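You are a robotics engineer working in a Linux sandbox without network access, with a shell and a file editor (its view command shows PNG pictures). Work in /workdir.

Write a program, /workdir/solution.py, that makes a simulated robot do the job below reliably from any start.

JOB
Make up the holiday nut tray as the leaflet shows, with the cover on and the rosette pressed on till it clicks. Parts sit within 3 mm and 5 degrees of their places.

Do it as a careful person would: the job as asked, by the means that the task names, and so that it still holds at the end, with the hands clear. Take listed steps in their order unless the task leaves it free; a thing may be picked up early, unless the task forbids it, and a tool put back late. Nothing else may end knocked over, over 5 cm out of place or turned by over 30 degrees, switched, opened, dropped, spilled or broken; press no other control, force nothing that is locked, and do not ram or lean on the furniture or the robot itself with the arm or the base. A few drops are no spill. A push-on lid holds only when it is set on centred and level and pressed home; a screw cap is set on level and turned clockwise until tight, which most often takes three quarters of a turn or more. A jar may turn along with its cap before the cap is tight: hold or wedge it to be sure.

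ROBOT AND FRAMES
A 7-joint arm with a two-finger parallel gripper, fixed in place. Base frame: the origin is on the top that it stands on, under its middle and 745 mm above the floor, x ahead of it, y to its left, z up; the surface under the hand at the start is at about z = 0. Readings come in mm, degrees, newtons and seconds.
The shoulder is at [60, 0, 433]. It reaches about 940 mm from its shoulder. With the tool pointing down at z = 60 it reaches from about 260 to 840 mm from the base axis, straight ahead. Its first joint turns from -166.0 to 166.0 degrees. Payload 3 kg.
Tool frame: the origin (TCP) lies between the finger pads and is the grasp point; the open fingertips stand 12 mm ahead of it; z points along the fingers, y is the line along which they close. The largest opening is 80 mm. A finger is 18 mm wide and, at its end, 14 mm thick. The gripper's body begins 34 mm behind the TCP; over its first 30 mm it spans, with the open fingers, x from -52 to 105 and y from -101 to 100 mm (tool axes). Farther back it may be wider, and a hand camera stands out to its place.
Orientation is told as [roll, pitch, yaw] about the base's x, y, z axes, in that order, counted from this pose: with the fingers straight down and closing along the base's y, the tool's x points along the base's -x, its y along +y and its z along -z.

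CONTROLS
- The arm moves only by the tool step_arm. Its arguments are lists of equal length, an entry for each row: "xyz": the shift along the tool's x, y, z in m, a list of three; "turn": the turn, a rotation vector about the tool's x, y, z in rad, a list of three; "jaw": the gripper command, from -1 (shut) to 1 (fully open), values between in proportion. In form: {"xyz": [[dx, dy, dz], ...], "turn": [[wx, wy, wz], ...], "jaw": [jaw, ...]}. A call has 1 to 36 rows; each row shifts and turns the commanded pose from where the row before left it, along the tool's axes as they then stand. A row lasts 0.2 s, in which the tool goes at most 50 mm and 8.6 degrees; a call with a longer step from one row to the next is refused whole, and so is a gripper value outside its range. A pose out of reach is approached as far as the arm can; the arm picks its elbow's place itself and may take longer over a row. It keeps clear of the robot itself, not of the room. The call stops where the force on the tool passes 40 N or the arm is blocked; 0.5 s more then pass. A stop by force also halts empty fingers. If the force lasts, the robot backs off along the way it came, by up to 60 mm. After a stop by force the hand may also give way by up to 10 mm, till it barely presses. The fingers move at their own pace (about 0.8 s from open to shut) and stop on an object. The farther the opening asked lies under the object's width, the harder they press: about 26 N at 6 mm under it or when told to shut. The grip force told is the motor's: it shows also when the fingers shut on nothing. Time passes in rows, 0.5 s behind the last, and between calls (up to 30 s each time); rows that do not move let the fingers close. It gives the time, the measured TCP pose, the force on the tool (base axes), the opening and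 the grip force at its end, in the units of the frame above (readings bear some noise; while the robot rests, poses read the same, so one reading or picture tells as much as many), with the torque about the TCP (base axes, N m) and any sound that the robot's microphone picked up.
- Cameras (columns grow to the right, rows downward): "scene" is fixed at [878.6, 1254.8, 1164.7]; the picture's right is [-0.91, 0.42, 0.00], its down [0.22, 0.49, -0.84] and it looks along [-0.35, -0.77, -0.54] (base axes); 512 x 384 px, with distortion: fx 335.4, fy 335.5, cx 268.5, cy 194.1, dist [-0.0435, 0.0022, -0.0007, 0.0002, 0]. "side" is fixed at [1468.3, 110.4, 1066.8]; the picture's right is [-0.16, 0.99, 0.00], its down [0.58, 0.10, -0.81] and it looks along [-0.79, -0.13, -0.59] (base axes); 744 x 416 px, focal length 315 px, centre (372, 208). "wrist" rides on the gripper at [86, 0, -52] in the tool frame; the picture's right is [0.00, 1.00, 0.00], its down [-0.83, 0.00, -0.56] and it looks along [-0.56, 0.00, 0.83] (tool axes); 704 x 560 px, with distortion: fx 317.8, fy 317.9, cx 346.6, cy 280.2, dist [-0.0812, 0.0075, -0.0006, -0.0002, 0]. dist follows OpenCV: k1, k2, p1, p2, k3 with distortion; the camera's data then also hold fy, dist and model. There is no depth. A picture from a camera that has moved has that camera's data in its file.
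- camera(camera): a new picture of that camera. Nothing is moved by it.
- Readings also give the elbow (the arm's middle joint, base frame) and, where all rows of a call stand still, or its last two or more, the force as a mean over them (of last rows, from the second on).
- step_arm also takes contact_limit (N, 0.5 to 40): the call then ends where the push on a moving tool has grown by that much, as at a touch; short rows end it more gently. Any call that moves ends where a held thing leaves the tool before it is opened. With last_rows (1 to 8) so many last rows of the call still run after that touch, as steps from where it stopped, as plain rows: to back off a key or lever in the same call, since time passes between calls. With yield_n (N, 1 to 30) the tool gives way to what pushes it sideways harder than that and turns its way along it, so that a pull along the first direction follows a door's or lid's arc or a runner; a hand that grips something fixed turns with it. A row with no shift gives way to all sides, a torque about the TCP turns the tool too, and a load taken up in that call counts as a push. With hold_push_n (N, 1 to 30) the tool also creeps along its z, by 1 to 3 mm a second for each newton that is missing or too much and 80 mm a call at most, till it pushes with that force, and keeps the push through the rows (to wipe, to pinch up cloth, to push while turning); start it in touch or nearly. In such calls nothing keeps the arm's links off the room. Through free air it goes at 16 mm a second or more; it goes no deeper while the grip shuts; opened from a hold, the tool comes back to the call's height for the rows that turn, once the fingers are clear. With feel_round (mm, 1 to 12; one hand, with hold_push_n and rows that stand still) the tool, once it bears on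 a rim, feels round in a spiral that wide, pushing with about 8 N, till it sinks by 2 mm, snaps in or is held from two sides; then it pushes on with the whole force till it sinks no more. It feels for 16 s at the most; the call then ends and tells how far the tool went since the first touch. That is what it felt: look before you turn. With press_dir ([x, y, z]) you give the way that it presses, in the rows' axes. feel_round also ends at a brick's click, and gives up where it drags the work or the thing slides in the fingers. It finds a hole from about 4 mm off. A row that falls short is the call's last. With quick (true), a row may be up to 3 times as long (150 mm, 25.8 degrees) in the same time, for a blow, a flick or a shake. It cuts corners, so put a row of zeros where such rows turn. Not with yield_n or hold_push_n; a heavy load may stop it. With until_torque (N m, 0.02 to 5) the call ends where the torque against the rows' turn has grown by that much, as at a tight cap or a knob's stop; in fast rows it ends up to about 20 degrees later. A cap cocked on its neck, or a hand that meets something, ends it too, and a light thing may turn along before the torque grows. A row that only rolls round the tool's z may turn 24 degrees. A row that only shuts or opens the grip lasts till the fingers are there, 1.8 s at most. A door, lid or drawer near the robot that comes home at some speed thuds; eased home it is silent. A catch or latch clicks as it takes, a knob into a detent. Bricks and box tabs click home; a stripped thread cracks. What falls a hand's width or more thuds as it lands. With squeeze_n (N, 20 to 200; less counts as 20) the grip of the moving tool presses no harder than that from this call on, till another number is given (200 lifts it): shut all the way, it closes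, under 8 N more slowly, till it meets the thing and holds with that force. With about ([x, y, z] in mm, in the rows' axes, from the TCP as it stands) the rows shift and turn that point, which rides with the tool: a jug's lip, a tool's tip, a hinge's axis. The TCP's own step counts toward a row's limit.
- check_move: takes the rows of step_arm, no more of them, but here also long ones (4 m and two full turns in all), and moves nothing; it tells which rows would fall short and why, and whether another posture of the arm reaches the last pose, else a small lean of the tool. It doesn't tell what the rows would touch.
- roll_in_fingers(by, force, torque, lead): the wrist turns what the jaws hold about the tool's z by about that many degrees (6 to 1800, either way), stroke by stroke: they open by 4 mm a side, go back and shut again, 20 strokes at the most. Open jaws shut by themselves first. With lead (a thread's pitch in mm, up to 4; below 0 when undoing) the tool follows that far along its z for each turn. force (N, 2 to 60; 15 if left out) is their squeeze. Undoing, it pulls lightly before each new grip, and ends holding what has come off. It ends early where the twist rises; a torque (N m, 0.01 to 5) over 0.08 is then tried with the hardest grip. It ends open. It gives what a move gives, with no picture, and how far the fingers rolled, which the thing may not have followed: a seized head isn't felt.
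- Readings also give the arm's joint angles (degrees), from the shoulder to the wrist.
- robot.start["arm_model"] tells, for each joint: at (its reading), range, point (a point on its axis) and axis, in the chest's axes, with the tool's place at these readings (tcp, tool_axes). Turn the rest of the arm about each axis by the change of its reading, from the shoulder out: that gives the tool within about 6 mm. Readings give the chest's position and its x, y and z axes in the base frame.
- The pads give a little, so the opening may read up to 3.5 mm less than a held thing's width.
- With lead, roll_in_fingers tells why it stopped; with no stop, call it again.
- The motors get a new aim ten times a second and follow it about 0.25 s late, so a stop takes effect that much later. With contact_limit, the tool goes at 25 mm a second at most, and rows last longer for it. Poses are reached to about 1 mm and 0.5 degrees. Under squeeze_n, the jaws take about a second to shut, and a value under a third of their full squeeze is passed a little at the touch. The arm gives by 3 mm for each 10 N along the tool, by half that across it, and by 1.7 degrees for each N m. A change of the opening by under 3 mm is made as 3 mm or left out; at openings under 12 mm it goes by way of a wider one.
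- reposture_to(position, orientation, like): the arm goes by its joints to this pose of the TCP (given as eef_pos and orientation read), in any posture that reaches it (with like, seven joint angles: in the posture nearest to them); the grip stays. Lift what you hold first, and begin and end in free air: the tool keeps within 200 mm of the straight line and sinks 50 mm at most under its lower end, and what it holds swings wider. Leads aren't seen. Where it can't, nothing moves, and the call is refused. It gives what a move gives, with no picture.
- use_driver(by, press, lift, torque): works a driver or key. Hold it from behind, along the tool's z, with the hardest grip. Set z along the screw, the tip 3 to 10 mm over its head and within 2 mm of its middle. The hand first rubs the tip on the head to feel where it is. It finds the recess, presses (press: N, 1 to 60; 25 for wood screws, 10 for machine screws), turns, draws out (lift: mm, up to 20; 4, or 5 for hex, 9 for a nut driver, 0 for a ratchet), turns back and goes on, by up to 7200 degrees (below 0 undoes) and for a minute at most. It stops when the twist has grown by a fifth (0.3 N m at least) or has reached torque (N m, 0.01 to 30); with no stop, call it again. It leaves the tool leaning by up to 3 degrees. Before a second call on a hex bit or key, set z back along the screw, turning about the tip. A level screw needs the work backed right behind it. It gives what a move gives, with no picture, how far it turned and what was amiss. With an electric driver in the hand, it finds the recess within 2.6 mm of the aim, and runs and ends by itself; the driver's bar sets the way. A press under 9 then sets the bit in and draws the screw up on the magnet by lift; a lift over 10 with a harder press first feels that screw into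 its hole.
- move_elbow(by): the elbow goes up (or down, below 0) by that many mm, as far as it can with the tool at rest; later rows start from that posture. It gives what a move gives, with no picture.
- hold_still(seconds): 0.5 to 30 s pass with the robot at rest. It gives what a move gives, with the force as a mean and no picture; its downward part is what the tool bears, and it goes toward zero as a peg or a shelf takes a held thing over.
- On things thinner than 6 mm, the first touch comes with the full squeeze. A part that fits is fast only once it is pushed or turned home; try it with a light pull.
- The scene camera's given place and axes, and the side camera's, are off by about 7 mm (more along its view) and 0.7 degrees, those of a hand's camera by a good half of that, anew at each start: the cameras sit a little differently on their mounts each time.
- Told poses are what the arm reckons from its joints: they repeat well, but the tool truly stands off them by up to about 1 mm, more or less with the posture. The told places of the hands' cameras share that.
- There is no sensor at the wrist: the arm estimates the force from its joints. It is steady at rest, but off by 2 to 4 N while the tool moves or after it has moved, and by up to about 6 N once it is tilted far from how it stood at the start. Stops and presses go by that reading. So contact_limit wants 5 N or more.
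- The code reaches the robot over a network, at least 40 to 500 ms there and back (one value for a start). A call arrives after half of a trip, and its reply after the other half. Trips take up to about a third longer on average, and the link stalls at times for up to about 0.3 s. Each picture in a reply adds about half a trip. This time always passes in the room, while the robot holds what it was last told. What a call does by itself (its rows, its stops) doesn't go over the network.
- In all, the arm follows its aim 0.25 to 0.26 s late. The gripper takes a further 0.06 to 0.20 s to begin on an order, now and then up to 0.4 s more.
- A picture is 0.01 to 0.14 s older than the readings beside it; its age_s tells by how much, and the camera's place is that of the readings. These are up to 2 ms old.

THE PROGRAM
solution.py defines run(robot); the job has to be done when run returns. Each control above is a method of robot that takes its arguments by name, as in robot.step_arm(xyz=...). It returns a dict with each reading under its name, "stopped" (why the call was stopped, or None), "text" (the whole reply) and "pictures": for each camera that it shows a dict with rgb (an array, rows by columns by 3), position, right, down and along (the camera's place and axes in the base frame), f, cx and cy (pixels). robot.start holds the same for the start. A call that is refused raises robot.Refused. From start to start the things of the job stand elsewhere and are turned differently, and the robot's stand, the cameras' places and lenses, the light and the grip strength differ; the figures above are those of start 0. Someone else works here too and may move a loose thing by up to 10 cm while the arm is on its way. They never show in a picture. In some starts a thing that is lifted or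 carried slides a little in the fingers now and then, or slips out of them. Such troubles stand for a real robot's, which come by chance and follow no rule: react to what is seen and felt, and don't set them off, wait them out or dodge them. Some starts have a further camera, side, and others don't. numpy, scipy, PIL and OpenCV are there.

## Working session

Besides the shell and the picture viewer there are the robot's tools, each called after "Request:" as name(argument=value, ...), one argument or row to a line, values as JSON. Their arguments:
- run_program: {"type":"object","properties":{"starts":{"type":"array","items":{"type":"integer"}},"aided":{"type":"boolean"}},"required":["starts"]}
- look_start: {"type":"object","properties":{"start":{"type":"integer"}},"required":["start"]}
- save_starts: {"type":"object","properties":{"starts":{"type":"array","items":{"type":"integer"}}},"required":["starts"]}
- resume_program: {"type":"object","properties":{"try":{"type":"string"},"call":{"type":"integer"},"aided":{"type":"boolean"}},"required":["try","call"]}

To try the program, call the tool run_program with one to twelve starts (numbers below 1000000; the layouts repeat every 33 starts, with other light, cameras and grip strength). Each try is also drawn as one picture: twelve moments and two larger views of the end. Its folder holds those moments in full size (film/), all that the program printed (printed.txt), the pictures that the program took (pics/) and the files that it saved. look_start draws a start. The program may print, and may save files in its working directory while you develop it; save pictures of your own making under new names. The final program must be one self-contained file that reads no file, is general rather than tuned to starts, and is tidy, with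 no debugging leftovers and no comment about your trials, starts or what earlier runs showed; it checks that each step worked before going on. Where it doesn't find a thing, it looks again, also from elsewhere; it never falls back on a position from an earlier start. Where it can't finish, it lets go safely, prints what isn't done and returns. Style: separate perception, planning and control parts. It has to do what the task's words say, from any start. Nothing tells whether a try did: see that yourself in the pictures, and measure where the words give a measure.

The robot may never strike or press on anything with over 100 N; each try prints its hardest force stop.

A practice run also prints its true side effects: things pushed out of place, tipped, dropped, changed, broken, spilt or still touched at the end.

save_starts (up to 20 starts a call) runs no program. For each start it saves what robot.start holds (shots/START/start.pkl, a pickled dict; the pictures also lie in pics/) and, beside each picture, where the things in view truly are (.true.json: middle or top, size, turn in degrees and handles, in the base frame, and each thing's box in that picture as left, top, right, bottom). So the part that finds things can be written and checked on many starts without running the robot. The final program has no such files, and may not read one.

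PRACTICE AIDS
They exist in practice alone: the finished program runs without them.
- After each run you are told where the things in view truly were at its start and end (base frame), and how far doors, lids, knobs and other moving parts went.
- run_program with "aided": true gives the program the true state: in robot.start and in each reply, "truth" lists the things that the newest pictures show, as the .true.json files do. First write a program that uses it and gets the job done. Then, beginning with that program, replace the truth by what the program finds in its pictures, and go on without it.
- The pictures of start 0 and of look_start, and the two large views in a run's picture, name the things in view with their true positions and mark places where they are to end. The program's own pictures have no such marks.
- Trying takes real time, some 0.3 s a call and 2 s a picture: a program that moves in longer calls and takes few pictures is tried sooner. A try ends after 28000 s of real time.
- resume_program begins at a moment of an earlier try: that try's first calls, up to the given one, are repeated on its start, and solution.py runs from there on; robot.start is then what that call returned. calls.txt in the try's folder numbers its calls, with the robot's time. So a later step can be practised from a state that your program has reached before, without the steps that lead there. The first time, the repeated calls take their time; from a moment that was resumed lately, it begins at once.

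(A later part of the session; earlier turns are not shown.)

```bash
cd /workdir; cat src/30_planning.py src/40_control.py
```

```text
# =============================================================================
# Planning
# =============================================================================

WRIST_RANGE = (-112.0, 202.0)       # tool yaw against the arm's direction that joint 7 allows
WRIST_REACH = 717.0                 # from the shoulder to the wrist's centre
UPPER_ARM, FOREARM, WRIST_OFFSET, FLANGE_TO_TCP = 326.6, 392.8, 88.0, 207.0
EASY_BEND = -12.0                   # of the tool against the line from elbow to wrist
RETREAT = 50.0                      # how far the hand draws back from a part that it let go
TOWING_OPENING = 16.0
LANDING = 19.0                      # the least height of the TCP when it stands a part aside
CARRY_BOTTOM = 62.0                 # a carried part's foot passes over everything in the tray


class Linkage:
    """Gives the tool's pose for a posture, from the arm's model and its pose at the start."""

    def __init__(self, start, tool):
        model, self.at_start = start["arm_model"], tool
        chest = shift(*start["chest position"])
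        chest[:3, :3] = np.transpose(start["chest axes"])
        self.joints = list(zip(model["at"], moved(chest, model["point"]), model["axis"] @ chest[:3, :3].T))

    def tool(self, posture):
        pose = np.eye(4)
        for angle, (at, point, axis) in zip(posture, self.joints):
            pose = pose @ shift(*point) @ turn(*((angle - at) * axis)) @ shift(*-point)
        return pose @ self.at_start


def leaflet_points(pose, width):
    return moved(pose, np.vstack([segment((-width / 2, y, 0), (width / 2, y, 0), 14)
                                  for y in np.arange(0, LEAFLET_SIZE[1] + 1, 15)]))


class Obstacles:
    """What the hand, and a part in it, have to keep clear of."""

    def __init__(self, scene, without=()):
        groups = [(points, 3.0) for points in BASE_BLOCKS]
        if scene.leaflet is not None:
            groups.append((leaflet_points(*scene.leaflet), 10.0))
        groups += [(part_points(part), 0.0) for part in scene.parts if part not in without]
        self.points = np.vstack([points for points, _ in groups])
        self.margins = np.concatenate([np.full(len(points), m) for points, m in groups])

    def clearance(self, pose, boxes):
        """The room left round these boxes of a body at this pose, up to 20 mm."""
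        local = moved(inverse(pose), self.points)
        low, high = boxes[:, :, 0].min(axis=0) - 30, boxes[:, :, 1].max(axis=0) + 30
        near = np.all((local > low) & (local < high), axis=1)
        return (box_distance(boxes, local[near]) - self.margins[near]).min(initial=20.0)

    def hand_clearance(self, pose, opening):
        boxes = hand_boxes(opening)
        depths = np.abs(pose[2, :3]) @ np.diff(boxes[2:], axis=2)[..., 0].T / 2
        over_table = (moved(pose, boxes[2:].mean(axis=2))[:, 2] - depths).min() - BOARD_TOP
        return min(self.clearance(pose, boxes), over_table)

    def way_clearance(self, poses, opening, part=None, hold=None):
        room = min(self.hand_clearance(pose, opening) for pose in poses)
        if part is not None:
            boxes = part_boxes(part)
            room = min([room] + [self.clearance(pose @ hold, boxes) for pose in poses])
        return room


def polar(pose):
    """A tool pose as radius, azimuth, height, yaw against the arm, pitch and roll."""
    offset = pose[:3, 3] - SHOULDER
    yaw, pitch, roll = tool_angles(pose)
    azimuth = heading(offset)
    return np.array([length(offset[:2]), azimuth, pose[2, 3],
                     wrapped(yaw - azimuth, np.mean(WRIST_RANGE) - 180), pitch, roll])


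def from_polar(radius, azimuth, z, swivel, pitch=0.0, roll=0.0):
    x, y, _ = moved(turn(z=azimuth), [radius, 0, 0]) + SHOULDER
    return tool_pose((x, y, z), azimuth + swivel, pitch, roll)


def strain(pose):
    """How awkward a tool pose is for the arm: 0 at ease, infinite when out of reach.

    It takes the arm as upright. Close to the base the arm gets farther by leaning its elbow.
    """
    axis = pose[:3, 2]
    flange = pose[:3, 3] - FLANGE_TO_TCP * axis - SHOULDER
    outward = unit(flange * [1, 1, 0])
    across = unit(outward - (outward @ axis) * axis)
    wrist = flange - WRIST_OFFSET * across
    stretch = max(100.0, length(wrist))
    swivel = wrapped(heading(-across @ pose[:3, :3]), np.mean(WRIST_RANGE) - 180)
    to_end = min(swivel - WRIST_RANGE[0], WRIST_RANGE[1] - swivel)
    if stretch > WRIST_REACH or to_end < 0:
        return np.inf
    at_wrist = np.arccos((FOREARM ** 2 + stretch ** 2 - UPPER_ARM ** 2) / (2 * FOREARM * stretch))
    bend = np.degrees(np.arctan2(-axis[2], axis @ outward) - at_wrist
                      - np.arctan2(-wrist[2], wrist @ outward))
    return (max(0, stretch - 690) + max(0, 235 - stretch) / 3 + max(0, 25 - to_end)
            + max(0, EASY_BEND - bend))


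def arc(start, goal, rise=0.0, widen=0.0, lag=0.0):
    """A way round the robot's base, arched up and outward, with its turn early or late."""
    a, b = polar(start), polar(goal)
    span = np.abs(b - a)
    count = int(max(length(goal[:3, 3] - start[:3, 3]) / 22, span[3:].max() / 9,
                    (abs(rise) + abs(widen)) / 12)) + 2
    poses = []
    for share in np.linspace(0, 1, count + 1):
        point = a + share * (b - a)
        arch = np.sin(np.pi * share)
        point[0] += widen * arch
        point[2] += rise * min(1.0, 2.5 * arch)
        point[3] -= lag * arch / np.pi * (b[3] - a[3])
        poses.append(from_polar(*point))
    return poses


def ways(start, goal, obstacles, opening, part=None, hold=None):
    """Ways from start to goal that touch nothing: direct ones first, awkward ones last."""
    needed = min(6.0, obstacles.way_clearance([start, goal], opening, part, hold) - 0.5)
    shapes = itertools.product((0, 25, 60, 120, 220), (0, 40, -40, 90), (0, 1, -1))
    bearable, awkward = max(strain(start), strain(goal)) + 3, []
    for rise, widen, lag in sorted(shapes, key=lambda s: s[0] + 0.6 * abs(s[1]) + 15 * abs(s[2])):
        poses = arc(start, goal, rise, widen, lag)
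        if all(obstacles.way_clearance([pose], opening, part, hold) >= needed for pose in poses):
            if max(map(strain, poses)) <= bearable:
                yield poses
            else:
                awkward.append(poses)
    yield from awkward


def unwinding_ways(linkage, joints, obstacles, opening):
    """Pairs of postures by which the joints lift the empty hand and then turn the arm upright.

    With the upper arm upright and the wrist straight, the joints next to them turn
    against each other almost without moving the hand.
    """
    start = linkage.tool(joints)
    needed = min(20.0, obstacles.hand_clearance(start, opening)) - 2
    for aside, elbow in itertools.product((0, -15, 15, -35, 35), (125, 140, 110)):
        lifted = np.array([joints[0] + aside, 0, joints[2], elbow, joints[4], 0, joints[6]])
        upright = np.array([wrapped(lifted[0] + lifted[2]), 20, 0, 75, 0, 85,
                            np.clip(joints[4] + joints[6], -190, 100)])
        poses = [linkage.tool(posture) for ends in ((joints, lifted), (lifted, upright))
                 for posture in np.linspace(*ends, 20)]
        if (max(abs(lifted[0]), abs(upright[0])) < 160 and min(pose[2, 3] for pose in poses) > start[2, 3] - 15
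                and obstacles.way_clearance(poses, opening) >= needed):
            yield lifted, upright


def paced(poses, step, angle_step=7.5):
    """Rows along the poses, with steps of at most this size and gentle ends."""
    costs = [max(length(b[:3, 3] - a[:3, 3]) / step,
                 length(turn_vector(inverse(a) @ b)) / angle_step, 1e-6)
             for a, b in zip(poses, poses[1:])]
    along = np.r_[0, np.cumsum(costs)]
    for count in itertools.count(1):
        rows = np.arange(count)
        speeds = np.minimum(1, 0.4 * (1 + np.minimum(rows, rows[::-1])))
        if speeds.sum() >= along[-1]:
            break
    marks = np.interp(np.cumsum(speeds) / speeds.sum() * along[-1], along, np.arange(len(poses)))
    indices = np.minimum(marks.astype(int), len(poses) - 2)
    return [blend(poses[i], poses[i + 1], mark - i) for i, mark in zip(indices, marks)]


def thinned(poses, count):
    return [poses[round(i)] for i in np.linspace(0, len(poses) - 1, min(count, len(poses) - 1) + 1)[1:]]


def survey_poses(further):
    """Poses high over the table that see all of it; a further survey takes other ones."""
    offset = 15 * further
    outer = [from_polar(520, azimuth - offset, 400, 0, 8) for azimuth in range(65, -86, -30)]
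    inner = [from_polar(400, azimuth + offset, 400, 180, 10) for azimuth in range(-95, 86, 45)]
    return outer + inner


def view_poses(target, swivel, mount, distance, best_pitch):
    """Tool poses from which the camera sees the target, the best first."""
    yaw = heading(target - SHOULDER) + swivel
    for farther, change in itertools.product((0, 60, 130), (0, -10, 12, -20, 24)):
        pose = tool_pose((0, 0, 0), yaw, best_pitch + change)
        spot = moved(pose @ mount @ turn(x=6), [0, 0, distance + farther])
        pose = shift(*(target - spot)) @ pose
        if strain(pose) < 5:
            yield pose


# For each kind of part: the openings to approach it with, the opening that lets it go, the least
# opening that still holds it, from how far back it is looked at, the squeeze (N) that it bears,
# and how often it is offered to its seat before it is gripped anew.
Handling = collections.namedtuple("Handling", "openings release least standoff squeeze tries")
HANDLING = {"divider": Handling((24, 16), 20, 1.0, 110, 30, 6),
            "cup": Handling((72, 62, 55), 56, 30, 85, 20, 2),
            "cover": Handling((46, 32), 40, 12, 90, 30, 2),
            "rosette": Handling((66, 54), 58, 30, 85, 28, 2)}

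# A plan takes a part at the tool pose and lets it go at the release pose: in its seat, or aside.
Plan = collections.namedtuple("Plan", "cost part tool grip opening release aside")


def alike(part, pose):
    """The poses in which the part looks the same as in this one."""
    return [pose @ turn(z=yaw) for yaw in range(0, 360, 10 if part.is_round else 180)]


def grips(part, seat):
    """Tool poses in the part's frame that hold it well, each with a cost."""
    def over(tips, x=0.0, yaw=0.0, pitch=0.0):
        angle = np.radians(abs(pitch))
        return tool_pose((x, 0, tips + FINGERTIP * np.cos(angle) + 9 * np.sin(angle)), yaw, pitch)

    if part.kind == "divider":
        x = min(0.0, seat[0, 3] + 2 - DIVIDER_LENGTH[part.variety] / 2)     # one end stays in sight
        return [(2 * abs(pitch), over(10, x, 0, pitch)) for pitch in (0, 8, -8, 16)]
    if part.kind == "cover":
        return [(abs(pitch) + 8 * (yaw % 90 > 0), over(COVER_HEIGHT + 2.5, 0, yaw, pitch))
                for yaw in range(0, 180, 15) for pitch in (0, 10, -10, 20)]
    if part.kind == "cup":
        return [(abs(pitch) / 2, over(25, pitch=pitch)) for pitch in (0, 10, -10, 20, -20, 28, 35, 41)]
    return [(abs(pitch), over(2, pitch=pitch)) for pitch in (0, 10, -10)]


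def tips_height(tool, opening):
    return moved(tool, box_corners(hand_boxes(opening)[:2]))[:, 2].min()


def approach_cost(tool, opening, standoff, obstacles):
    """The cost of coming to a tool pose along the fingers and of leaving it upward."""
    poses = [tool, tool @ shift(z=-standoff), shift(z=55) @ tool]
    cost = max(strain(pose) for pose in poses)
    if cost < np.inf:
        poses += [tool @ shift(z=-18), tool @ shift(z=-45), shift(z=25) @ tool]
        room = obstacles.way_clearance(poses, opening)
        cost += np.inf if room < 1 else 4 * max(0, 8 - room)
    return cost


def swing(start, goal):
    """The cost of the wrist's turn between two tool poses."""
    return 0.04 * abs(polar(goal)[3] - polar(start)[3])


def placings(part, grip, seat, obstacles):
    """The poses in which the part can be let go in its seat with this grip, with their costs."""
    costed = [(approach_cost(pose @ grip, HANDLING[part.kind].release, RETREAT, obstacles), pose)
              for pose in alike(part, seat)]
    return [(cost, pose) for cost, pose in costed if cost < np.inf]


def pick_plans(scene, part, seat, hand, camera_seat):
    """Ways to take the part such that it can be put in its seat."""
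    obstacles, handling = Obstacles(scene, [part]), HANDLING[part.kind]
    support, plans = part_points(part)[:, 2].min(), []
    for grip_cost, grip in grips(part, camera_seat):
        picks = []
        for pose, opening in itertools.product(alike(part, part.pose), handling.openings):
            tool = pose @ grip
            if tips_height(tool, opening) > support + 1:
                cost = approach_cost(tool, opening, handling.standoff, obstacles)
                picks += [(cost + handling.openings[0] - opening, tool, opening)] * int(cost < np.inf)
        releases = placings(part, grip, seat, obstacles) if picks else []
        releases = sorted(releases, key=lambda pair: pair[0])[:12]
        for cost, tool, opening in sorted(picks, key=lambda pick: pick[0])[:24 * bool(releases)]:
            onward, release = min(((c + swing(tool, pose @ grip), pose @ grip) for c, pose in releases),
                                  key=lambda pair: pair[0])
            plans.append(Plan(grip_cost + cost + swing(hand, tool) + onward, part, tool, grip,
                              opening, release, False))
    return plans


def landing_poses(scene, part):
    """For each pitch of the tool, the best pose over a free spot to let a part go in, with its cost."""
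    obstacles = Obstacles(scene, [part])

    def room(spot):
        return length((obstacles.points - spot)[:, :2]).min()

    spots = [spot for spot in scene.free_spots if room(spot) > 34]
    spots.sort(key=lambda spot: abs(length((spot - SHOULDER)[:2]) - 500) / 6 - min(room(spot), 90))
    found = []
    for pitch in range(-40, 65, 8):
        poses = [tool_pose(spot + LANDING * UP, yaw, pitch) for spot in spots[:3] for yaw in range(0, 360, 30)]
        costs = [approach_cost(pose, HANDLING[part.kind].openings[0], RETREAT, obstacles) for pose in poses]
        if min(costs, default=np.inf) < np.inf:
            found.append((min(costs), poses[np.argmin(costs)]))
    return found


def landings(poses, part, tool):
    """The landing poses for a part held by the tool at this pose, with their costs, the best first."""
    hold, surface = inverse(tool) @ part.pose, moved(inverse(tool), part_points(part))
    costed = [(cost + 2 * max(6, tilt(pose @ hold)) + swing(tool, pose),
               shift(z=max(0, pose[2, 3] - LANDING - moved(pose, surface)[:, 2].min())) @ pose)
              for cost, pose in poses]
    return sorted(costed, key=lambda pair: pair[0])


def aside_plans(scene, part, hand):
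    """Ways to take a round part however it lies, and stand it on a free spot.

    Let go nearly upright, it falls on its foot. One that lies on its head, or can be
    taken only by its ends, gets as far as its side and is taken again.
    """
    poses = landing_poses(scene, part) if part.is_round else []
    obstacles, handling, plans = Obstacles(scene, [part]), HANDLING[part.kind], []
    floor = max(part_points(part)[:, 2].min() + 2, min(BOARD_TOP + 1.5, part.middle[2] - 4))
    heights = (0, 10) if part.kind == "cup" else (0,)
    for yaw, pitch, opening, higher in itertools.product(range(0, 360, 8), range(-24, 57, 8),
                                                         handling.openings, heights if poses else ()):
        tool = tool_pose(part.middle + higher * UP, yaw, pitch)
        slant = abs(tool[:3, 1] @ part.pose[:3, 2])
        by_ends = slant > 0.985 and part.kind == "cup"
        if not (by_ends or slant < (0.15 if part.kind == "cup" else 0.3)):
            continue
        rise = max(0, floor - tips_height(tool, opening))
        tool = shift(z=rise) @ tool
        cost = approach_cost(tool, opening, handling.standoff, obstacles) + 0.2 * abs(pitch)
        cost += handling.openings[0] - opening + 2 * higher + 4 * rise + (0 if by_ends else 100 * slant)
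        if cost < np.inf:
            onward, release = landings(poses, part, tool)[0]
            plans.append(Plan(cost + onward + swing(hand, tool), part, tool, inverse(part.pose) @ tool,
                              opening, release, True))
    return plans


def doubts(plans, refused):
    """What each plan costs more because the arm could not take this tool pose."""
    tools = np.array([plan.tool for plan in plans])
    distance = length(tools[:, :3, 3] - refused[:3, 3])
    cosine = ((tools[:, :3, :3] * refused[:3, :3]).sum(axis=(1, 2)) - 1) / 2
    angle = np.degrees(np.arccos(np.clip(cosine, -1, 1)))
    return np.where((distance < 10) & (angle < 7.5), np.inf, 10 * (distance < 40) * ramp(angle, 45, 0))


def rehearsal(hand, plan):
    """Poses along all of a plan, for the arm to check."""
    before = plan.tool @ shift(z=-HANDLING[plan.part.kind].standoff)
    lifted, over = shift(z=55) @ plan.tool, shift(z=55) @ plan.release
    return [*thinned(arc(hand, before), 12), plan.tool, lifted, *thinned(arc(lifted, over), 14),
            plan.release]


def raised(part, tool, hold, bottom):
    """The tool pose, raised till the lowest point of the held part is at this height."""
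    lowest = moved(tool @ hold, box_corners(part_boxes(part)))[:, 2].min()
    return shift(z=max(0.0, bottom - lowest)) @ tool


def lifting_way(part, tool, hold, opening, obstacles):
    """The way up with a part just gripped; from under an overhang it is drawn out first."""
    low, top = shift(z=7) @ tool, raised(part, tool, hold, CARRY_BOTTOM)
    needed = min(5.0, obstacles.way_clearance([low], opening, part, hold)) - 1
    outward = unit((part.middle - SHOULDER) * [1, 1, 0])
    if not part.is_round:
        outward = max((levelled(part.pose) @ turn(z=yaw) for yaw in range(0, 360, 90)),
                      key=lambda pose: pose[:3, 0] @ outward)[:3, 0]
    for distance in range(0, 131, 10):
        aside = shift(*(distance * outward))
        poses = [blend(low, aside @ low, share) for share in (0.3, 0.6, 1)]
        poses += [aside @ blend(low, top, share) for share in np.linspace(0.2, 1, 5)]
        if obstacles.way_clearance(poses, opening, part, hold) >= needed:
            return [low, aside @ low, aside @ top] if distance else [top]
    return [top]


HOVER = {"divider": 48, "cup": 48, "cover": 48, "rosette": 22}    # heights over the seat


def entry_way(part, attempt):
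    """Poses of a part, in the frame of its seat, that lead from just above it down into it.

    A divider has little play along its length. One end goes into its slot first and is
    slid against the slot's back; that puts the other end over its own slot. Further
    attempts aim a little to either side.
    """
    if part.kind == "divider":
        side, leaning = (0, 1.3, -1.3)[attempt % 3], turn(y=3.5)
        return [shift(-1, side, 34) @ leaning, shift(-1, side, 19) @ leaning,
                shift(1.6, side, 19) @ leaning, shift(1, side, 13), shift(z=7), shift(z=-4)]
    if part.kind == "rosette":
        return [shift(z=11), shift(z=-3), np.eye(4)]
    return [shift(z=28 if part.kind == "cup" else 27), shift(z=5), shift(z=-4)]


def wiggled(start, goal, early, late):
    """Rows between two tool poses, which swing a divider across its slots for a share of the way."""
    rows = np.arange(1, 31)
    shares = np.interp(rows, [0, 3, 27, 30], [0, early, late, 1])
    swings = 1.3 * np.sin(np.pi / 4 * np.clip(rows - 3, 0, 24))
    return [blend(start, goal, share) @ turn(z=swing) for share, swing in zip(shares, swings)]


def cover_room(scene, tray_pose):
    """The room that the robot's base and the leaflet leave the cover over a tray at this pose."""
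    obstacles, boxes = Obstacles(scene, scene.parts), part_boxes(Part("cover", "", tray_pose))
    return min(obstacles.clearance(tray_pose @ shift(z=z), boxes) for z in (TRAY_FLOOR, CARRY_BOTTOM))


def crowding(scene, tray_pose):
    """How badly a tray at this pose stands: in the cover's way, or close to the robot."""
    nearness = max(0, 290 - length((tray_pose[:3, 3] - SHOULDER)[:2]))
    return 10 * max(0, 12 - cover_room(scene, tray_pose)) + nearness


def towing_plans(scene, farthest):
    """Ways to draw the tray, by the inside of a wall, to where it has more room.

    Each is the tool pose at which the fingers touch the wall, and the shift from there.
    """
    tray, now = scene.tray, crowding(scene, scene.tray.pose)
    loose = np.vstack([part_points(part) for part in scene.parts if part is not tray and not part.placed])
    slab = np.array([((-TRAY_SLAB[0], TRAY_SLAB[0]), (-TRAY_SLAB[1], TRAY_SLAB[1]), (0, TRAY_TOP))])

    def room(pose):
        return min(40.0, box_distance(slab, moved(inverse(pose), loose)).min())

    options = []
    for quarter, slant, distance in itertools.product(range(4), range(-16, 17, 4), range(10, farthest + 1, 10)):
        frame, wall = tray.pose @ turn(z=90 * quarter), TRAY_INSIDE[quarter % 2]
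        pull = distance * (frame @ turn(z=slant))[:3, 0]
        after = shift(*pull) @ tray.pose
        gain = now - crowding(scene, after) - 0.3 * distance - 0.2 * abs(slant)
        if gain > 10 and room(after) > room(tray.pose) - 1:
            spot = (wall - 9, wall * np.tan(np.radians(slant)), TRAY_TOP - 2)
            options += [(gain, frame @ tool_pose(spot, yaw), pull) for yaw in (0, 180)]
    before, beyond = Obstacles(scene), Obstacles(scene, [tray, *(p for p in scene.parts if p.placed)])
    for _, touch, pull in sorted(options, key=lambda option: -option[0]):
        if approach_cost(shift(*(-8 * unit(pull))) @ touch, TOWING_OPENING, 80, before) \
                + approach_cost(shift(*pull) @ touch, TOWING_OPENING, RETREAT, beyond) < 60:
            yield touch, pull
# =============================================================================
# Control
# =============================================================================

MAX_ROWS = 36
PRESS_FORCE = 29.0


class Arm:
    """Moves the tool through poses and keeps track of the commanded pose."""

    def __init__(self, robot):
        self.robot, self.state = robot, robot.start
        self.aim = self.pose
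        self.linkage = Linkage(robot.start, self.pose)
        self.opening = FULL_OPENING
        self.snaps = 0                  # how many clicks have been heard

    @property
    def pose(self):
        roll, pitch, yaw = self.state["orientation"]
        return tool_pose(self.state["eef_pos"], yaw, pitch, roll)

    @property
    def gap(self):
        return self.state["finger_gap"]

    @property
    def posture(self):
        return np.array(self.state["joint angles"])

    @property
    def twist(self):
        """How far the upper arm or the forearm has wound itself from the upright posture."""
        return max(1.3 * abs(self.posture[2]), abs(self.posture[4]))

    def rows(self, poses):
        steps = [inverse(a) @ b for a, b in zip([self.aim] + poses, poses)]
        return dict(xyz=[(step[:3, 3] / 1000).tolist() for step in steps],
                    turn=[np.radians(turn_vector(step)).tolist() for step in steps],
                    jaw=[2 * self.opening / FULL_OPENING - 1] * len(steps))

    def reaches(self, poses):
        """Whether the arm can follow these poses from where it stands."""
        try:
            reply = self.robot.check_move(**self.rows(poses))
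        except self.robot.Refused:
            return False
        return "fall short" not in reply["text"]

    def follow(self, poses, **options):
        """Runs one row for each pose. True if the tool got to the last one unstopped."""
        for first in range(0, len(poses), MAX_ROWS):
            chunk = poses[first:first + MAX_ROWS]
            self.state = self.robot.step_arm(**self.rows(chunk), **options)
            self.snaps += "snap" in str(self.state.get("heard"))
            miss = inverse(chunk[-1]) @ self.pose
            if self.state["stopped"] or length(miss[:3, 3]) > 5 or length(turn_vector(miss)) > 3:
                self.aim = self.pose
                return False
            self.aim = blend(chunk[-1], self.pose, 0.15)
        return True

    def straight(self, goal, step=40.0, **options):
        return self.follow(paced([self.aim, goal], step), **options)

    def set_opening(self, opening, **options):
        """Moves the fingers, and once more if a stop by force has halted them."""
        self.opening = float(np.clip(opening, 0, FULL_OPENING))
        if not self.follow([self.aim], **options):
            self.follow([self.aim], **options)

    def trim(self, goal):
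        """Brings the measured pose as close to the goal as the joints resolve."""
        for _ in range(2):
            miss = inverse(self.pose) @ goal
            if length((goal - self.pose)[:2, 3]) < 0.7 and length(turn_vector(miss)) < 0.45:
                break
            if not self.straight(self.aim @ blend(np.eye(4), miss, 0.7)):
                return
        self.aim = goal

    def press(self, **options):
        """Presses straight down, firmly enough for a push fit."""
        self.follow([self.aim] * 10, hold_push_n=PRESS_FORCE, press_dir=(-UP @ self.aim[:3, :3]).tolist(),
                    **options)
        self.aim = self.pose

    def take_posture(self, posture):
        """Goes by the joints to this posture. True if it got there."""
        pose = self.linkage.tool(posture)
        try:
            self.state = self.robot.reposture_to(position=pose[:3, 3].tolist(), like=posture.tolist(),
                                                 orientation=tool_angles(pose)[::-1].tolist())
        except self.robot.Refused:
            return False
        self.aim = self.pose
        return not self.state["stopped"]

    def picture(self):
        return self.robot.camera(camera="wrist")["pictures"]["wrist"]
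```

```bash
cd /workdir; sed -n 78,255p src/50_job.py
```

```text
    def unwind(self, allowed=90):
        """Turns the arm upright if it has wound itself up by more than this. True if it did."""
        if self.held is not None or self.arm.twist < allowed:
            return False
        self.rise()
        found = unwinding_ways(self.arm.linkage, self.arm.posture, Obstacles(self.scene), self.arm.opening)
        for lifted, upright in itertools.islice(found, 4):
            if self.arm.take_posture(lifted):
                return self.arm.take_posture(upright)
        return False

    # ---- looking -----------------------------------------------------------

    def look(self):
        return View(self.camera, self.arm.picture(), self.arm.gap)

    def look_at(self, target, swivel, distance=290.0, pitch=12.0):
        """A list with a view of the target from this side, or none if that is out of reach."""
        obstacles = Obstacles(self.scene, [self.held])
        for pose in view_poses(target, swivel, self.camera.mount, distance, pitch):
            if obstacles.way_clearance([pose], self.arm.opening, self.held, self.hold) > 15 \
                    and self.travel(pose):
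                return [self.look()]
        return self.look_at(target, swivel, distance, pitch) if self.unwind(45) else []

    def survey(self, further=0):
        poses = survey_poses(further)
        self.unwind()
        self.straight(shift(z=max(0.0, poses[0][2, 3] - self.arm.aim[2, 3])) @ self.arm.aim, 45)
        return [self.look() for pose in poses if self.travel(pose)]

    def get_bearings(self):
        """Finds the tray, the leaflet, the camera's true seat and then all the parts."""
        for further in range(3):
            views = self.survey(further)
            if self.scene.tray is None:
                views += self.study_tray([(view, view.clear()) for view in views])
            if self.scene.tray is not None and self.take_stock(views):
                return
        if self.scene.tray is None:
            raise Setback("the tray was not found")

    def take_stock(self, views):
        """Adds the parts in these views, with a closer look at unclear ones. True if all are found."""
        for spot in self.eyes.take_stock(views)[:3]:
            if self.scene.missing():
                self.eyes.take_stock(self.look_at(spot, 180, 230) + self.look_at(spot, 110, 230))
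        return not self.scene.missing()

    def study_tray(self, sights):
        """Finds the tray and calibrates the camera on it. Gives the views taken for that."""
        self.scene.leaflet = find_leaflet(sights) or self.scene.leaflet
        pose = find_tray(sights, WORK_AREA)
        if pose is None:
            return []
        tray = Part("tray", "", facing_leaflet(pose, self.scene.leaflet))
        self.scene.parts.append(tray)
        close = [view for swivel in (185, 100, 15, -70) for view in self.look_at(tray.middle, swivel)]
        wide = [view for view, _ in showing(sights, tray.middle, 60)]
        if calibrate(self.camera, close, wide, tray):
            self.scene.tray = tray
            balance_white(self.camera, close, tray)
            for view in close + [view for view, _ in sights]:
                view.colours.clear()
            sights = [(view, view.clear()) for view, _ in sights]
            self.scene.leaflet = find_leaflet(sights) or self.scene.leaflet
        else:
            self.scene.parts.remove(tray)
        return close

    def locate(self, part, view):
        """Makes sure where a part is. True if this view told that, False if it took a search."""
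        if self.eyes.track(part, [view]) or self.eyes.recognise(part, [view], area_round(part.middle, 200)):
            return True
        print(f"The {part} is not where it was; looking for it.")
        self.search(part)
        return False

    def search(self, part):
        """Looks for a part round its last place from several sides, then all over the table."""
        spot, views = part.middle, []
        for swivels in ((180, 90, 0), (-70, 135)):
            views += [view for swivel in swivels for view in self.look_at(spot, swivel, 290)]
            if self.eyes.recognise(part, views, area_round(spot, 200)):
                return
        if self.held is not None or not self.eyes.recognise(part, self.survey(1), WORK_AREA):
            raise Setback(f"the {part} was not found")

    # ---- taking a part -----------------------------------------------------

    def seat(self, step):
        """Where the step's part belongs. The rosette goes on the cover's peg as that stands."""
        if step.kind == "rosette":
            return self.scene.all("cover", "")[0].pose @ shift(z=KNOB_TOP)
        return self.scene.tray.pose @ step.seat

    def first_reachable(self, plans):
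        """The cheapest of the plans that the arm can follow, or None."""
        if not plans:
            return None
        costs = sum((doubts(plans, tool) for tool in self.failed_grips), np.array([p.cost for p in plans]))
        for _ in range(25):
            plan = plans[costs.argmin()]
            if costs.min() == np.inf:
                break
            if self.arm.reaches(rehearsal(self.arm.aim, plan)):
                return plan
            costs += doubts(plans, plan.tool)
        return None

    def direct_plan(self, step, parts):
        return self.first_reachable([plan for part in parts if not part.has_fallen for plan in pick_plans(
            self.scene, part, self.seat(step), self.arm.aim, self.camera.mount)])

    def plan(self, step, parts, aside=False):
        """The best way that the arm can follow to bring one of these parts to its seat.

        Where there is none, or if asked for, it is a way to stand one of them on a free spot first.
        """
        plan = None
        if not aside and not all(part.has_fallen for part in parts):
            plan = self.direct_plan(step, parts) or self.unwind(30) and self.direct_plan(step, parts)
        plan = plan or self.first_reachable(
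            [plan for part in parts for plan in aside_plans(self.scene, part, self.arm.aim)])
        if plan is None:
            self.failed_grips = []
            if not self.unwind(30) and not self.make_room(60):
                self.search(parts[0])
            raise Setback(f"no way was found to take the {name(step)}")
        return plan

    def approach(self, step):
        """Brings the hand in front of a part for this step and gives the plan to take it."""
        if self.dropped:
            self.search(self.taken)
            self.dropped = False
        parts = [part for part in self.scene.all(step.kind, step.variety)
                 if not part.placed and self.taken in (None, part)]
        if not parts:
            self.take_stock(self.survey(1))
            raise Setback(f"no {name(step)} was at hand")
        self.unwind()
        plan, standoff = self.plan(step, parts), shift(z=-HANDLING[step.kind].standoff)
        for _ in range(4):
            self.arm.opening = plan.opening
            if not self.travel(plan.tool @ standoff):
                self.failed_grips.append(plan.tool)
                break
            view = self.look()
            in_view = self.locate(plan.part, view)
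            if in_view:
                self.eyes.check_neighbours(plan.part, view)
            plan = self.plan(step, [plan.part], plan.aside and in_view)
            change = inverse(self.arm.aim) @ plan.tool @ standoff
            if in_view and length(change[:3, 3]) < 30 and length(turn_vector(change)) < 25:
                return plan
        raise Setback(f"the hand did not get to the {plan.part}")

    def reach_in(self, plan):
        """Feels the way to the plan's grip. Gives by how much the fingers were stopped short of it."""
        self.arm.opening = plan.opening
        near = plan.tool @ shift(z=-np.clip(SAFE_TIPS + FINGERTIP - plan.tool[2, 3], 26, 55))
        close = plan.tool @ shift(z=-10)
        last_step = 1.2 if tips_height(plan.tool, plan.opening) < BOARD_TOP + 3 else 3
        self.move(paced([self.arm.aim, plan.tool @ shift(z=-0.8 * HANDLING[plan.part.kind].standoff), near], 25))
        if self.move(paced([self.arm.aim, close], 3) + paced([close, plan.tool], last_step), contact_limit=7):
            return 0.0
        short = length(self.arm.pose[:3, 3] - plan.tool[:3, 3])
        if short > (7 if plan.part.kind == "rosette" and not plan.aside else 3):
            self.failed_grips.append(plan.tool)
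            self.straight(near, 15)
            raise Setback(f"the fingers met something on the way to the {plan.part}")
        self.straight(shift(z=0.7) @ self.arm.aim)
        return short

    def grip(self, plan):
        """Shuts the fingers on the plan's part and gives its pose in the tool frame."""
```

```bash
cd /workdir; cat src/25_eyes.py; cat dev/hooks.py; cat mk sum ev; ls; ls tries 2>/dev/null | tail -30
```

```text
WORK_AREA = ((-250, -750), (1050, 750))

# By how many mm and degrees, along and about its own axes, a part may be off in the fingers.
HOLD_SPREAD = {"divider": (3, 1, 0.5, 0.1, 3, 1), "cup": (0.8, 1, 5, 1, 12, 0.01),
               "cover": (2, 2, 2, 3, 3, 4), "rosette": (0.8, 1, 3, 2, 8, 0.01)}
# And by how many it may be off its seat after it was put there.
SEAT_SPREAD = {"divider": (0.01, 0.3, 6, 0.01, 3, 0.15), "cup": (5, 5, 0.6, 2, 2, 0.01),
               "cover": (3, 3, 5, 2, 2, 2), "rosette": (0.6, 0.6, 4, 3, 3, 0.01)}
# How a divider stands in the frame of its seat when its notches or one of its ends have caught.
CAUGHT_DIVIDER = [shift(z=11), shift(z=11) @ turn(y=7), shift(z=11) @ turn(y=-7)]
# The heights at which a part that was moved or dropped is looked for standing.
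FLOORS = {"divider": (BOARD_TOP, TRAY_FLOOR), "cup": (BOARD_TOP,), "rosette": (BOARD_TOP,),
          "cover": (5, 20, TRAY_TOP, 50)}


def hides(block, eye, points):
    """Whether the box round a block stands between the eye and any of the points."""
    rays = points - eye
    bounds = np.array([block.min(axis=0), block.max(axis=0)]) - eye
    shares = bounds[:, None] / np.where(rays == 0, 1e-9, rays)
    enter, leave = shares.min(axis=0).max(axis=1), shares.max(axis=0).min(axis=1)
    return bool(np.any((enter < leave) & (enter < 0.98) & (leave > 0)))


def is_good(part, fit):
    """Whether a fit shows the part. Of a cup on its side the mouth tells little."""
    return fit.quality >= GOOD_FIT[part.kind] or (part.kind == "cup" and tilt(fit.pose) > 45
                                                  and fit.scores[0] > 0.65)


def area_round(point, reach):
    return point[:2] - reach, point[:2] + reach


class Eyes:
    """Keeps the scene up to date from pictures of the wrist camera."""

    def __init__(self, camera, scene):
        self.camera, self.scene = camera, scene

    def sights(self, views, part):
        """The views, each with the pixels in which nothing hides this part, or the cover's knob."""
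        points = moved(part.pose, part_blocks(part)[0]) if part.kind == "cover" else part_points(part)
        sights = []
        for view in views:
            covers = list(BASE_BLOCKS)
            for other in self.scene.parts:
                if other is not part:
                    back = inverse(other.pose)
                    eye, local = moved(back, view.pose[:3, 3]), moved(back, points)
                    covers += [moved(other.pose, block) for block in part_blocks(other)
                               if hides(block, eye, local)]
            sights.append((view, view.clear(covers)))
        return sights

    def fit(self, part, views, slack=6):
        sights = self.sights(views, part)
        if part.kind == "tray":
            cups = [other for other in self.scene.parts if other.kind == "cup" and other.placed]
            if len(cups) < 9:
                return fit_part(part, levelled(part.pose), sights, slack)
            return fit_part(part, levelled(part.pose), [(view, view.clear()) for view in views], slack,
                            shape=full_tray_looks(part, cups))
        if part.placed and part.kind == "cover":
            return fit_part(part, levelled(part.pose, TRAY_FLOOR), sights, slack, 0.1, 0.2,
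                            looks(part.kind, part.variety, True))
        if part.kind == "divider":      # from above its height does not show
            racked = part.pose[2, 3] < (BOARD_TOP + TRAY_FLOOR) / 2
            return fit_part(part, levelled(part.pose, BOARD_TOP) if racked else part.pose, sights, slack, 0.2, 0.3)
        fit = fit_part(part, part.pose, sights, slack)
        floor = min((0, BOARD_TOP, TRAY_FLOOR), key=lambda z: abs(z - fit.pose[2, 3]))
        if part.is_round and tilt(fit.pose) < 10 and abs(floor - fit.pose[2, 3]) < 4:
            standing = fit_part(part, levelled(fit.pose, floor), sights, 4, 0.1, 0.3)
            if standing.quality > fit.quality - 0.08:
                return standing
        return fit

    def track(self, part, views, slack=6):
        """Refines a part's pose. False if the pictures do not show it there."""
        fit = self.fit(part, views, slack)
        in_sight = fit.shown > 0.2 or (fit.shown > 0.08 and fit.quality > 0.75 and max(fit.doubt[:2]) < 0.9)
        if not is_good(part, fit) or not in_sight:
            return False
        self.scene.move(part, fit.pose)
        return True

    def seat_error(self, part, seat, views):
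        """How far the pictures show a part to be off its seat; infinite if it is nowhere near."""
        seat = seat if part.is_round else nearest_alike(seat, part.pose)
        sights, least = self.sights(views, part), 0.7 if part.kind == "divider" else 0.85 * GOOD_FIT[part.kind]
        for start in [np.eye(4)] + (CAUGHT_DIVIDER if part.kind == "divider" else []):
            fit = Fit(looks(part.kind, part.variety, True), seat @ start, sights,
                      SEAT_SPREAD[part.kind], (5, 3.5, 2.5, 1.5, 0.5), PIVOT[part.kind])
            if fit.quality >= least and fit.shown >= 0.1:
                break
        else:
            return np.inf
        sunk = max(0.0, (seat - fit.pose)[2, 3])        # no part lies lower than its seat
        part.pose = shift(z=sunk) @ fit.pose
        if part.kind != "cup":
            points = box_corners(part_boxes(part))
            return length(moved(part.pose, points) - moved(seat, points)).max()
        if tilt(part.pose) > 4 or abs(part.pose[2, 3] - TRAY_FLOOR) > 2.5:
            return np.inf
        part.pose = levelled(part.pose @ shift(z=PIVOT["cup"]), TRAY_FLOOR)
        return length((part.pose - seat)[:2, 3])

    def is_free(self, part, middle):
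        """Whether a part can be at this point: not within another one or behind the leaflet."""
        if self.scene.leaflet is not None:
            sheet, width = self.scene.leaflet
            along, behind, _ = moved(inverse(levelled(sheet)), middle)
            if abs(along) < width / 2 and behind > 0:
                return False
        for other in self.scene.parts:
            if other is part or other.kind == "tray":
                continue
            if other.kind == "cover":
                distance = length(moved(other.pose, [0, 0, KNOB_TOP - 8]) - middle)
            else:
                distance = box_distance(part_boxes(other), moved(inverse(other.pose), [middle]))[0]
            if distance < (2 if part.kind == "divider" else 10) + 6 * (part.kind == other.kind):
                return False
        return True

    def take_stock(self, views):
        """Adds the missing parts that the pictures show. Gives the spots where one might be."""
        sights, doubtful = [(view, view.clear()) for view in views], []
        for kind, varieties in (("cup", ["red", "blue", "green", "purple"]), ("cup", ["white"]),
                                ("divider", DIVIDER_LENGTH), ("cover", [""]), ("rosette", [""])):
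            missing = [variety for variety in varieties if (kind, variety) in self.scene.missing()]
            for variety, fit in candidates(kind, missing, sights, WORK_AREA) if missing and sights else []:
                part = Part(kind, variety, fit.pose)
                if (kind, variety) in self.scene.missing() and self.is_free(part, part.middle):
                    if is_good(part, fit):
                        self.scene.parts.append(part)
                    else:
                        doubtful.append((fit.quality, part.middle))
        return [spot for quality, spot in sorted(doubtful, key=lambda pair: -pair[0]) if quality > 0.25]

    def recognise(self, part, views, area):
        """Looks in an area for a part that is no longer where it was."""
        sights = [(view, view.clear()) for view in views]
        if not sights:
            return False
        if part.kind == "tray":
            pose = find_tray(sights, area)
            if pose is not None:
                self.scene.move(part, nearest_alike(pose, part.pose))
            return pose is not None and self.track(part, views)

        def credible(fit):
            return (is_good(part, fit) and fit.shown > 0.3
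                    and self.is_free(part, moved(fit.pose, [0, 0, part.height / 2])))

        fits = [fit for floor in FLOORS[part.kind]
                for _, fit in candidates(part.kind, [part.variety], sights, area, floor) if credible(fit)]
        if part.is_round and len(views) > 1 and all(fit.quality < 0.75 for fit in fits):
            fits += filter(credible, fallen_fits(part, sights, area, functools.partial(self.is_free, part)))
        if fits:
            pose = max(fits, key=lambda fit: fit.quality).pose
            part.pose = pose if part.is_round else nearest_alike(pose, part.pose)
        return bool(fits)

    def check_neighbours(self, part, view):
        """Updates the loose parts next to this one that have left their places."""
        for other in self.scene.parts:
            if other is not part and not other.placed and other.is_round \
                    and length(other.middle - part.middle) < 160:
                fit = self.fit(other, [view])
                if fit.shown > 0.5 and fit.quality < 0.7 * GOOD_FIT[other.kind]:
                    self.recognise(other, [view], area_round(other.middle, 140))

    def in_hand(self, part, view):
        """The fit of the held part. It may have slid; that it has swung too takes clear evidence."""
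        sights, spread = [(view, view.clear(()))], np.array(HOLD_SPREAD[part.kind])
        pivot = moved(inverse(part.pose), view.tool[:3, 3])[2]

        def fitted(swung, spread):
            start = view.tool @ turn(y=swung) @ inverse(view.tool) @ part.pose
            return Fit(looks(part.kind, part.variety), start, sights, spread, (7, 5, 3.5, 2.5, 1.5, 0.5), pivot)

        slid = fitted(0, spread * [1, 1, 1, 1, 1 if part.kind == "cover" else 0.02, 1])
        if slid.quality > 0.8 or part.kind == "divider":    # seen edge on, its swing does not show
            return slid
        swung = max((fitted(angle, spread) for angle in (0, 12, -12, 25, -25)), key=lambda fit: fit.quality)
        return swung if swung.quality > max(0.65, slid.quality + 0.15) else slid


def nearest_alike(pose, other):
    """The pose or its half turn, whichever is turned more like the other."""
    return pose if pose[:3, 0] @ other[:3, 0] > 0 else pose @ turn(z=180)
# ---- dev hooks ----
import pickle as _pk, time as _time
_LOG=dict(views=[],events=[],calls=[]); _COL={'hazelnut':'red','chickpea':'blue','pistachio':'green','raisin':'white','turkish':'purple'}
_S=dict(job=None,truth=None,n=0)
def _t(): return _S['job'].arm.state['time']
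def _ev(*a): _LOG['events'].append('%6.1f #%d '%(_t(),_S['n'])+' '.join(str(x) for x in a))
def _r(v,n=1): return np.round(np.asarray(v,float),n).tolist()
def _err(part,pose=None):
    pose=part.pose if pose is None else pose; mid=moved(pose,[0,0,part.height/2]); best=None
    for t in _S['truth'] or []:
        n=t['name'].split()
        if n[-1]==part.kind and (part.kind not in('cup','divider') or _COL.get(n[0],n[0])==part.variety):
            d=mid-np.array(t['centre'])
            if best is None or length(d)<length(best[0]): best=d,t
    if best is None: return ''
    return 'err%s tilt %.1f/%s'%(_r(best[0]),tilt(pose),best[1]['tilt'])+('' if part.is_round else ' dyaw %.1f'%((heading(pose[:3,0])-best[1]['yaw']+90)%180-90))
class _Robot:
    def __init__(s,r): s.r=r; s.start=r.start; s.Refused=r.Refused
    def __getattr__(s,name):
        def call(**kw):
            _S['n']+=1
            try: rep=getattr(s.r,name)(**kw)
            except s.Refused as e: _ev('REFUSED',name,str(e)[:200]); raise
            if name=='camera': _S['truth']=rep.get('truth'); _S['pic']=_S['n']
            elif name=='check_move':
                if 'fall short' in rep['text']: _ev('check',rep['text'][:110].replace('\n',' '))
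            else:
                _LOG['calls'].append((_S['n'],name,{k:(len(v) if k in('xyz','turn','jaw') else v) for k,v in kw.items()},{k:v for k,v in rep.items() if k not in('truth','pictures','text')}))
                if rep.get('stopped') or rep.get('heard'): _ev('stop',str(rep.get('stopped')).replace('the force on the tool changed by as much as was asked','contact').split(';')[0][:90],'heard',rep.get('heard'),rep['eef_pos'],'F',rep['contact_force'],'gap',rep['finger_gap'])
            return rep
        return call
def _wrap(cls,name,after):
    f=getattr(cls,name)
    def g(self,*a,**k):
        r=f(self,*a,**k); after(self,r,*a,**k); return r
    setattr(cls,name,g)
def _pic(self,r):
    j=_S['job']
    _LOG['views'].append(dict(n=_S['n'],pic={k:v for k,v in r.items() if k!='rgb'},gap=self.gap,pose=self.pose,truth=_S['truth'],
        parts=[(p.kind,p.variety,p.pose.copy(),p.placed,p is j.held) for p in j.scene.parts],leaflet=j.scene.leaflet,spots=list(j.scene.free_spots),hold=j.hold,came_by=j.came_by,fitted={k:j.scene.parts.index(p) for k,p in j.fitted.items()},opening=self.opening))
_wrap(Arm,'picture',_pic)
_wrap(Eyes,'fit',lambda s,f,p,*a,**k:_ev('  fit',p,'q%.2f'%f.quality,_r(f.scores,2),'shown%.2f'%f.shown,'moved',_r(motion_of(inverse(p.pose)@f.pose)),_err(p,f.pose)) if f.quality<0.45 or p is not None and not (p.is_round and _S.get('nb')) else None)
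_cn=Eyes.check_neighbours
def _cn2(s,*a): _S['nb']=1; _cn(s,*a); _S['nb']=0
Eyes.check_neighbours=_cn2
_wrap(Eyes,'in_hand',lambda s,f,p,v:_ev('  hand',p,'q%.2f'%f.quality,_r(f.scores,2),'slid',_r(motion_of(inverse(p.pose)@f.pose)),'doubt',_r(f.doubt),_err(p,f.pose),'gap',v.opening))
_wrap(Eyes,'recognise',lambda s,r,p,v,a:_ev('  recognise',p,r,len(v),_r(p.middle),_err(p)))
_wrap(Arm,'press',lambda s,r,*a,**k:_ev("PRESS",s.state['text'][s.state['text'].find('finger_force'):].replace('\n',' ')[-330:]))
_wrap(Eyes,'take_stock',lambda s,r,v:_ev('stock',not s.scene.missing(),_r(r,0),len(v),len(s.scene.parts),'mount',_r(s.camera.mount[:3,3]),'leaflet',s.scene.leaflet and _r(list(s.scene.leaflet[0][:3,3])+[s.scene.leaflet[1]],0)))
_wrap(Job,'plan',lambda s,p,*a:_ev('ASIDE tilt%.0f->%.0f'%(tilt(p.part.pose),tilt(p.release@inverse(p.grip))) if p.aside else 'plan',p.part,'cost%.0f'%p.cost,_r(polar(p.tool),0),'->',_r(polar(p.release),0),p.opening))
_fi=Fit.__init__
def _fi2(s,*a,**k): _fi(s,*a,**k); _S['fit']=s
Fit.__init__=_fi2
_wrap(Job,'nudge',lambda s,r,*a:_ev('NUDGE',r))
_wrap(Arm,'take_posture',lambda s,r,p:_ev('POSTURE',r,_r(p,0),_r(s.posture,0)))
_wrap(Eyes,'seat_error',lambda s,r,p,seat,v:_ev('SITS',p,'%.1f'%r,'q%.2f'%_S['fit'].quality,_r(_S['fit'].scores,2),'shown%.2f'%_S['fit'].shown,_r(motion_of(inverse(seat if p.is_round else nearest_alike(seat,p.pose))@_S['fit'].pose)),_err(p,_S['fit'].pose)))
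_print=print
def print(*a): _ev('PRINT',*a); _print('%.0fs'%_t(),*a)
_init=Job.__init__
def _init2(s,r): _init(s,r); _S['job']=s
Job.__init__=_init2
def _judge(T):
    tr=[t for t in T if t['name']=='marble tray']
    if not tr: return 'JUDGE no tray'
    tr=tr[0]; P=shift(*tr['centre'][:2])@turn(z=tr['yaw']); out=[]; worst=0
    for st in leaflet_steps():
        want=moved(P@st.seat,[0,0,Part(st.kind,st.variety,P).height/2]) if st.kind!='cover' else moved(P,[0,0,48])
        c=[t for t in T if t['name'].split()[-1]==st.kind and (st.kind not in('cup','divider') or _COL.get(t['name'].split()[0],t['name'].split()[0])==st.variety)]
        d=min([length(want-t['centre']) for t in c],default=99); worst=max(worst,d)
        if d>2.2: out.append('%s %.1f'%(name(st),d))
    return 'JUDGE %s worst %.1f %s'%('OK' if worst<3 else 'BAD',worst,', '.join(out))
def _final(robot):
    T=robot.camera(camera='wrist').get('truth') if 'truth' in robot.start else None
    r=_judge(T) if T else ''; _ev(r); return r
_run=run
def run(robot):
    t0=_time.process_time()
    try: _run(_Robot(robot))
    except Exception:
        import traceback; _print(traceback.format_exc()[-900:])
    _print(_final(robot))
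    j=_S['job']; _LOG['cast']=j.camera.cast; _LOG['seat']=j.camera.seat; _LOG['correction']=j.camera.correction
    _pk.dump(_LOG,open('log.pkl','wb')); open('events.txt','w').write('\n'.join(_LOG['events'])+'\n')
    _print('calls',_S['n'],'pics',len(_LOG['views']),'cpu %.0f'%(_time.process_time()-t0))
#RESUME
#!/bin/bash
cd /workdir; if [ "$1" = final ]; then python3 dev/build.py; else python3 dev/build.py src/*.py dev/hooks.py; fi | sed 's/.*\] //'; python3 -c "import solution"; python3 -m pyflakes solution.py 2>/dev/null | head
#!/usr/bin/env python3
import sys,glob,re
for d in sorted(glob.glob('/workdir/runs/%s*'%sys.argv[1])):
    try: L=open(d+'/events.txt').read().split('\n')
    except Exception: print(d,'no events'); continue
    print('==',d.split('/')[-1],'layout',int(d.split('start')[-1])%33,L[-2][:8])
    for l in L:
        l=re.sub(r'\s+',' ',l.replace(', ',',')); l=re.sub(r'\.0([\],])',r'\1',l)
        e=re.search(r'err\[([^]]*)\]',l); big=e and max(abs(float(x)) for x in e.group(1).split(','))>2.4
        q=re.search(r' q(\d\.\d+)',l); low=q and float(q.group(1))<0.62
        sl=re.search(r'slid \[([^]]*)\]',l); slid=sl and max(abs(float(x)) for x in sl.group(1).split(','))>4.5
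        si=re.search(r'SITS \w* ?\w+ (inf|\d+\.\d)',l); si=si and float(si.group(1))>1.6
        if re.search('passed its|blocked|left the|thud|crack|ASIDE|recognise|NUDGE|POSTURE|REFUSED|stock False',l) or big or low or slid or si: print('  ',l[:int(sys.argv[2]) if len(sys.argv)>2 else 150])
#!/bin/bash
# ev RUN t0 t1 [exclude]
awk -v a=$2 -v b=$3 '$1>=a && $1<=b' $(ls -d /workdir/runs/*$1 | tail -1)/events.txt | grep -v -E "${4:-XXXX}" | sed 's/, /,/g; s/\.0\([],]\)/\1/g; s/-0\([],]\)/0\1/g; s/  */ /g; s/would fall short: row [0-9,]*/short/; s/ heard None//; s/stopped in //' | cut -c1-${W:-170}
dev
ev
lay.py
mk
pics
runs
shots
solution.py
src
start0
sum
```

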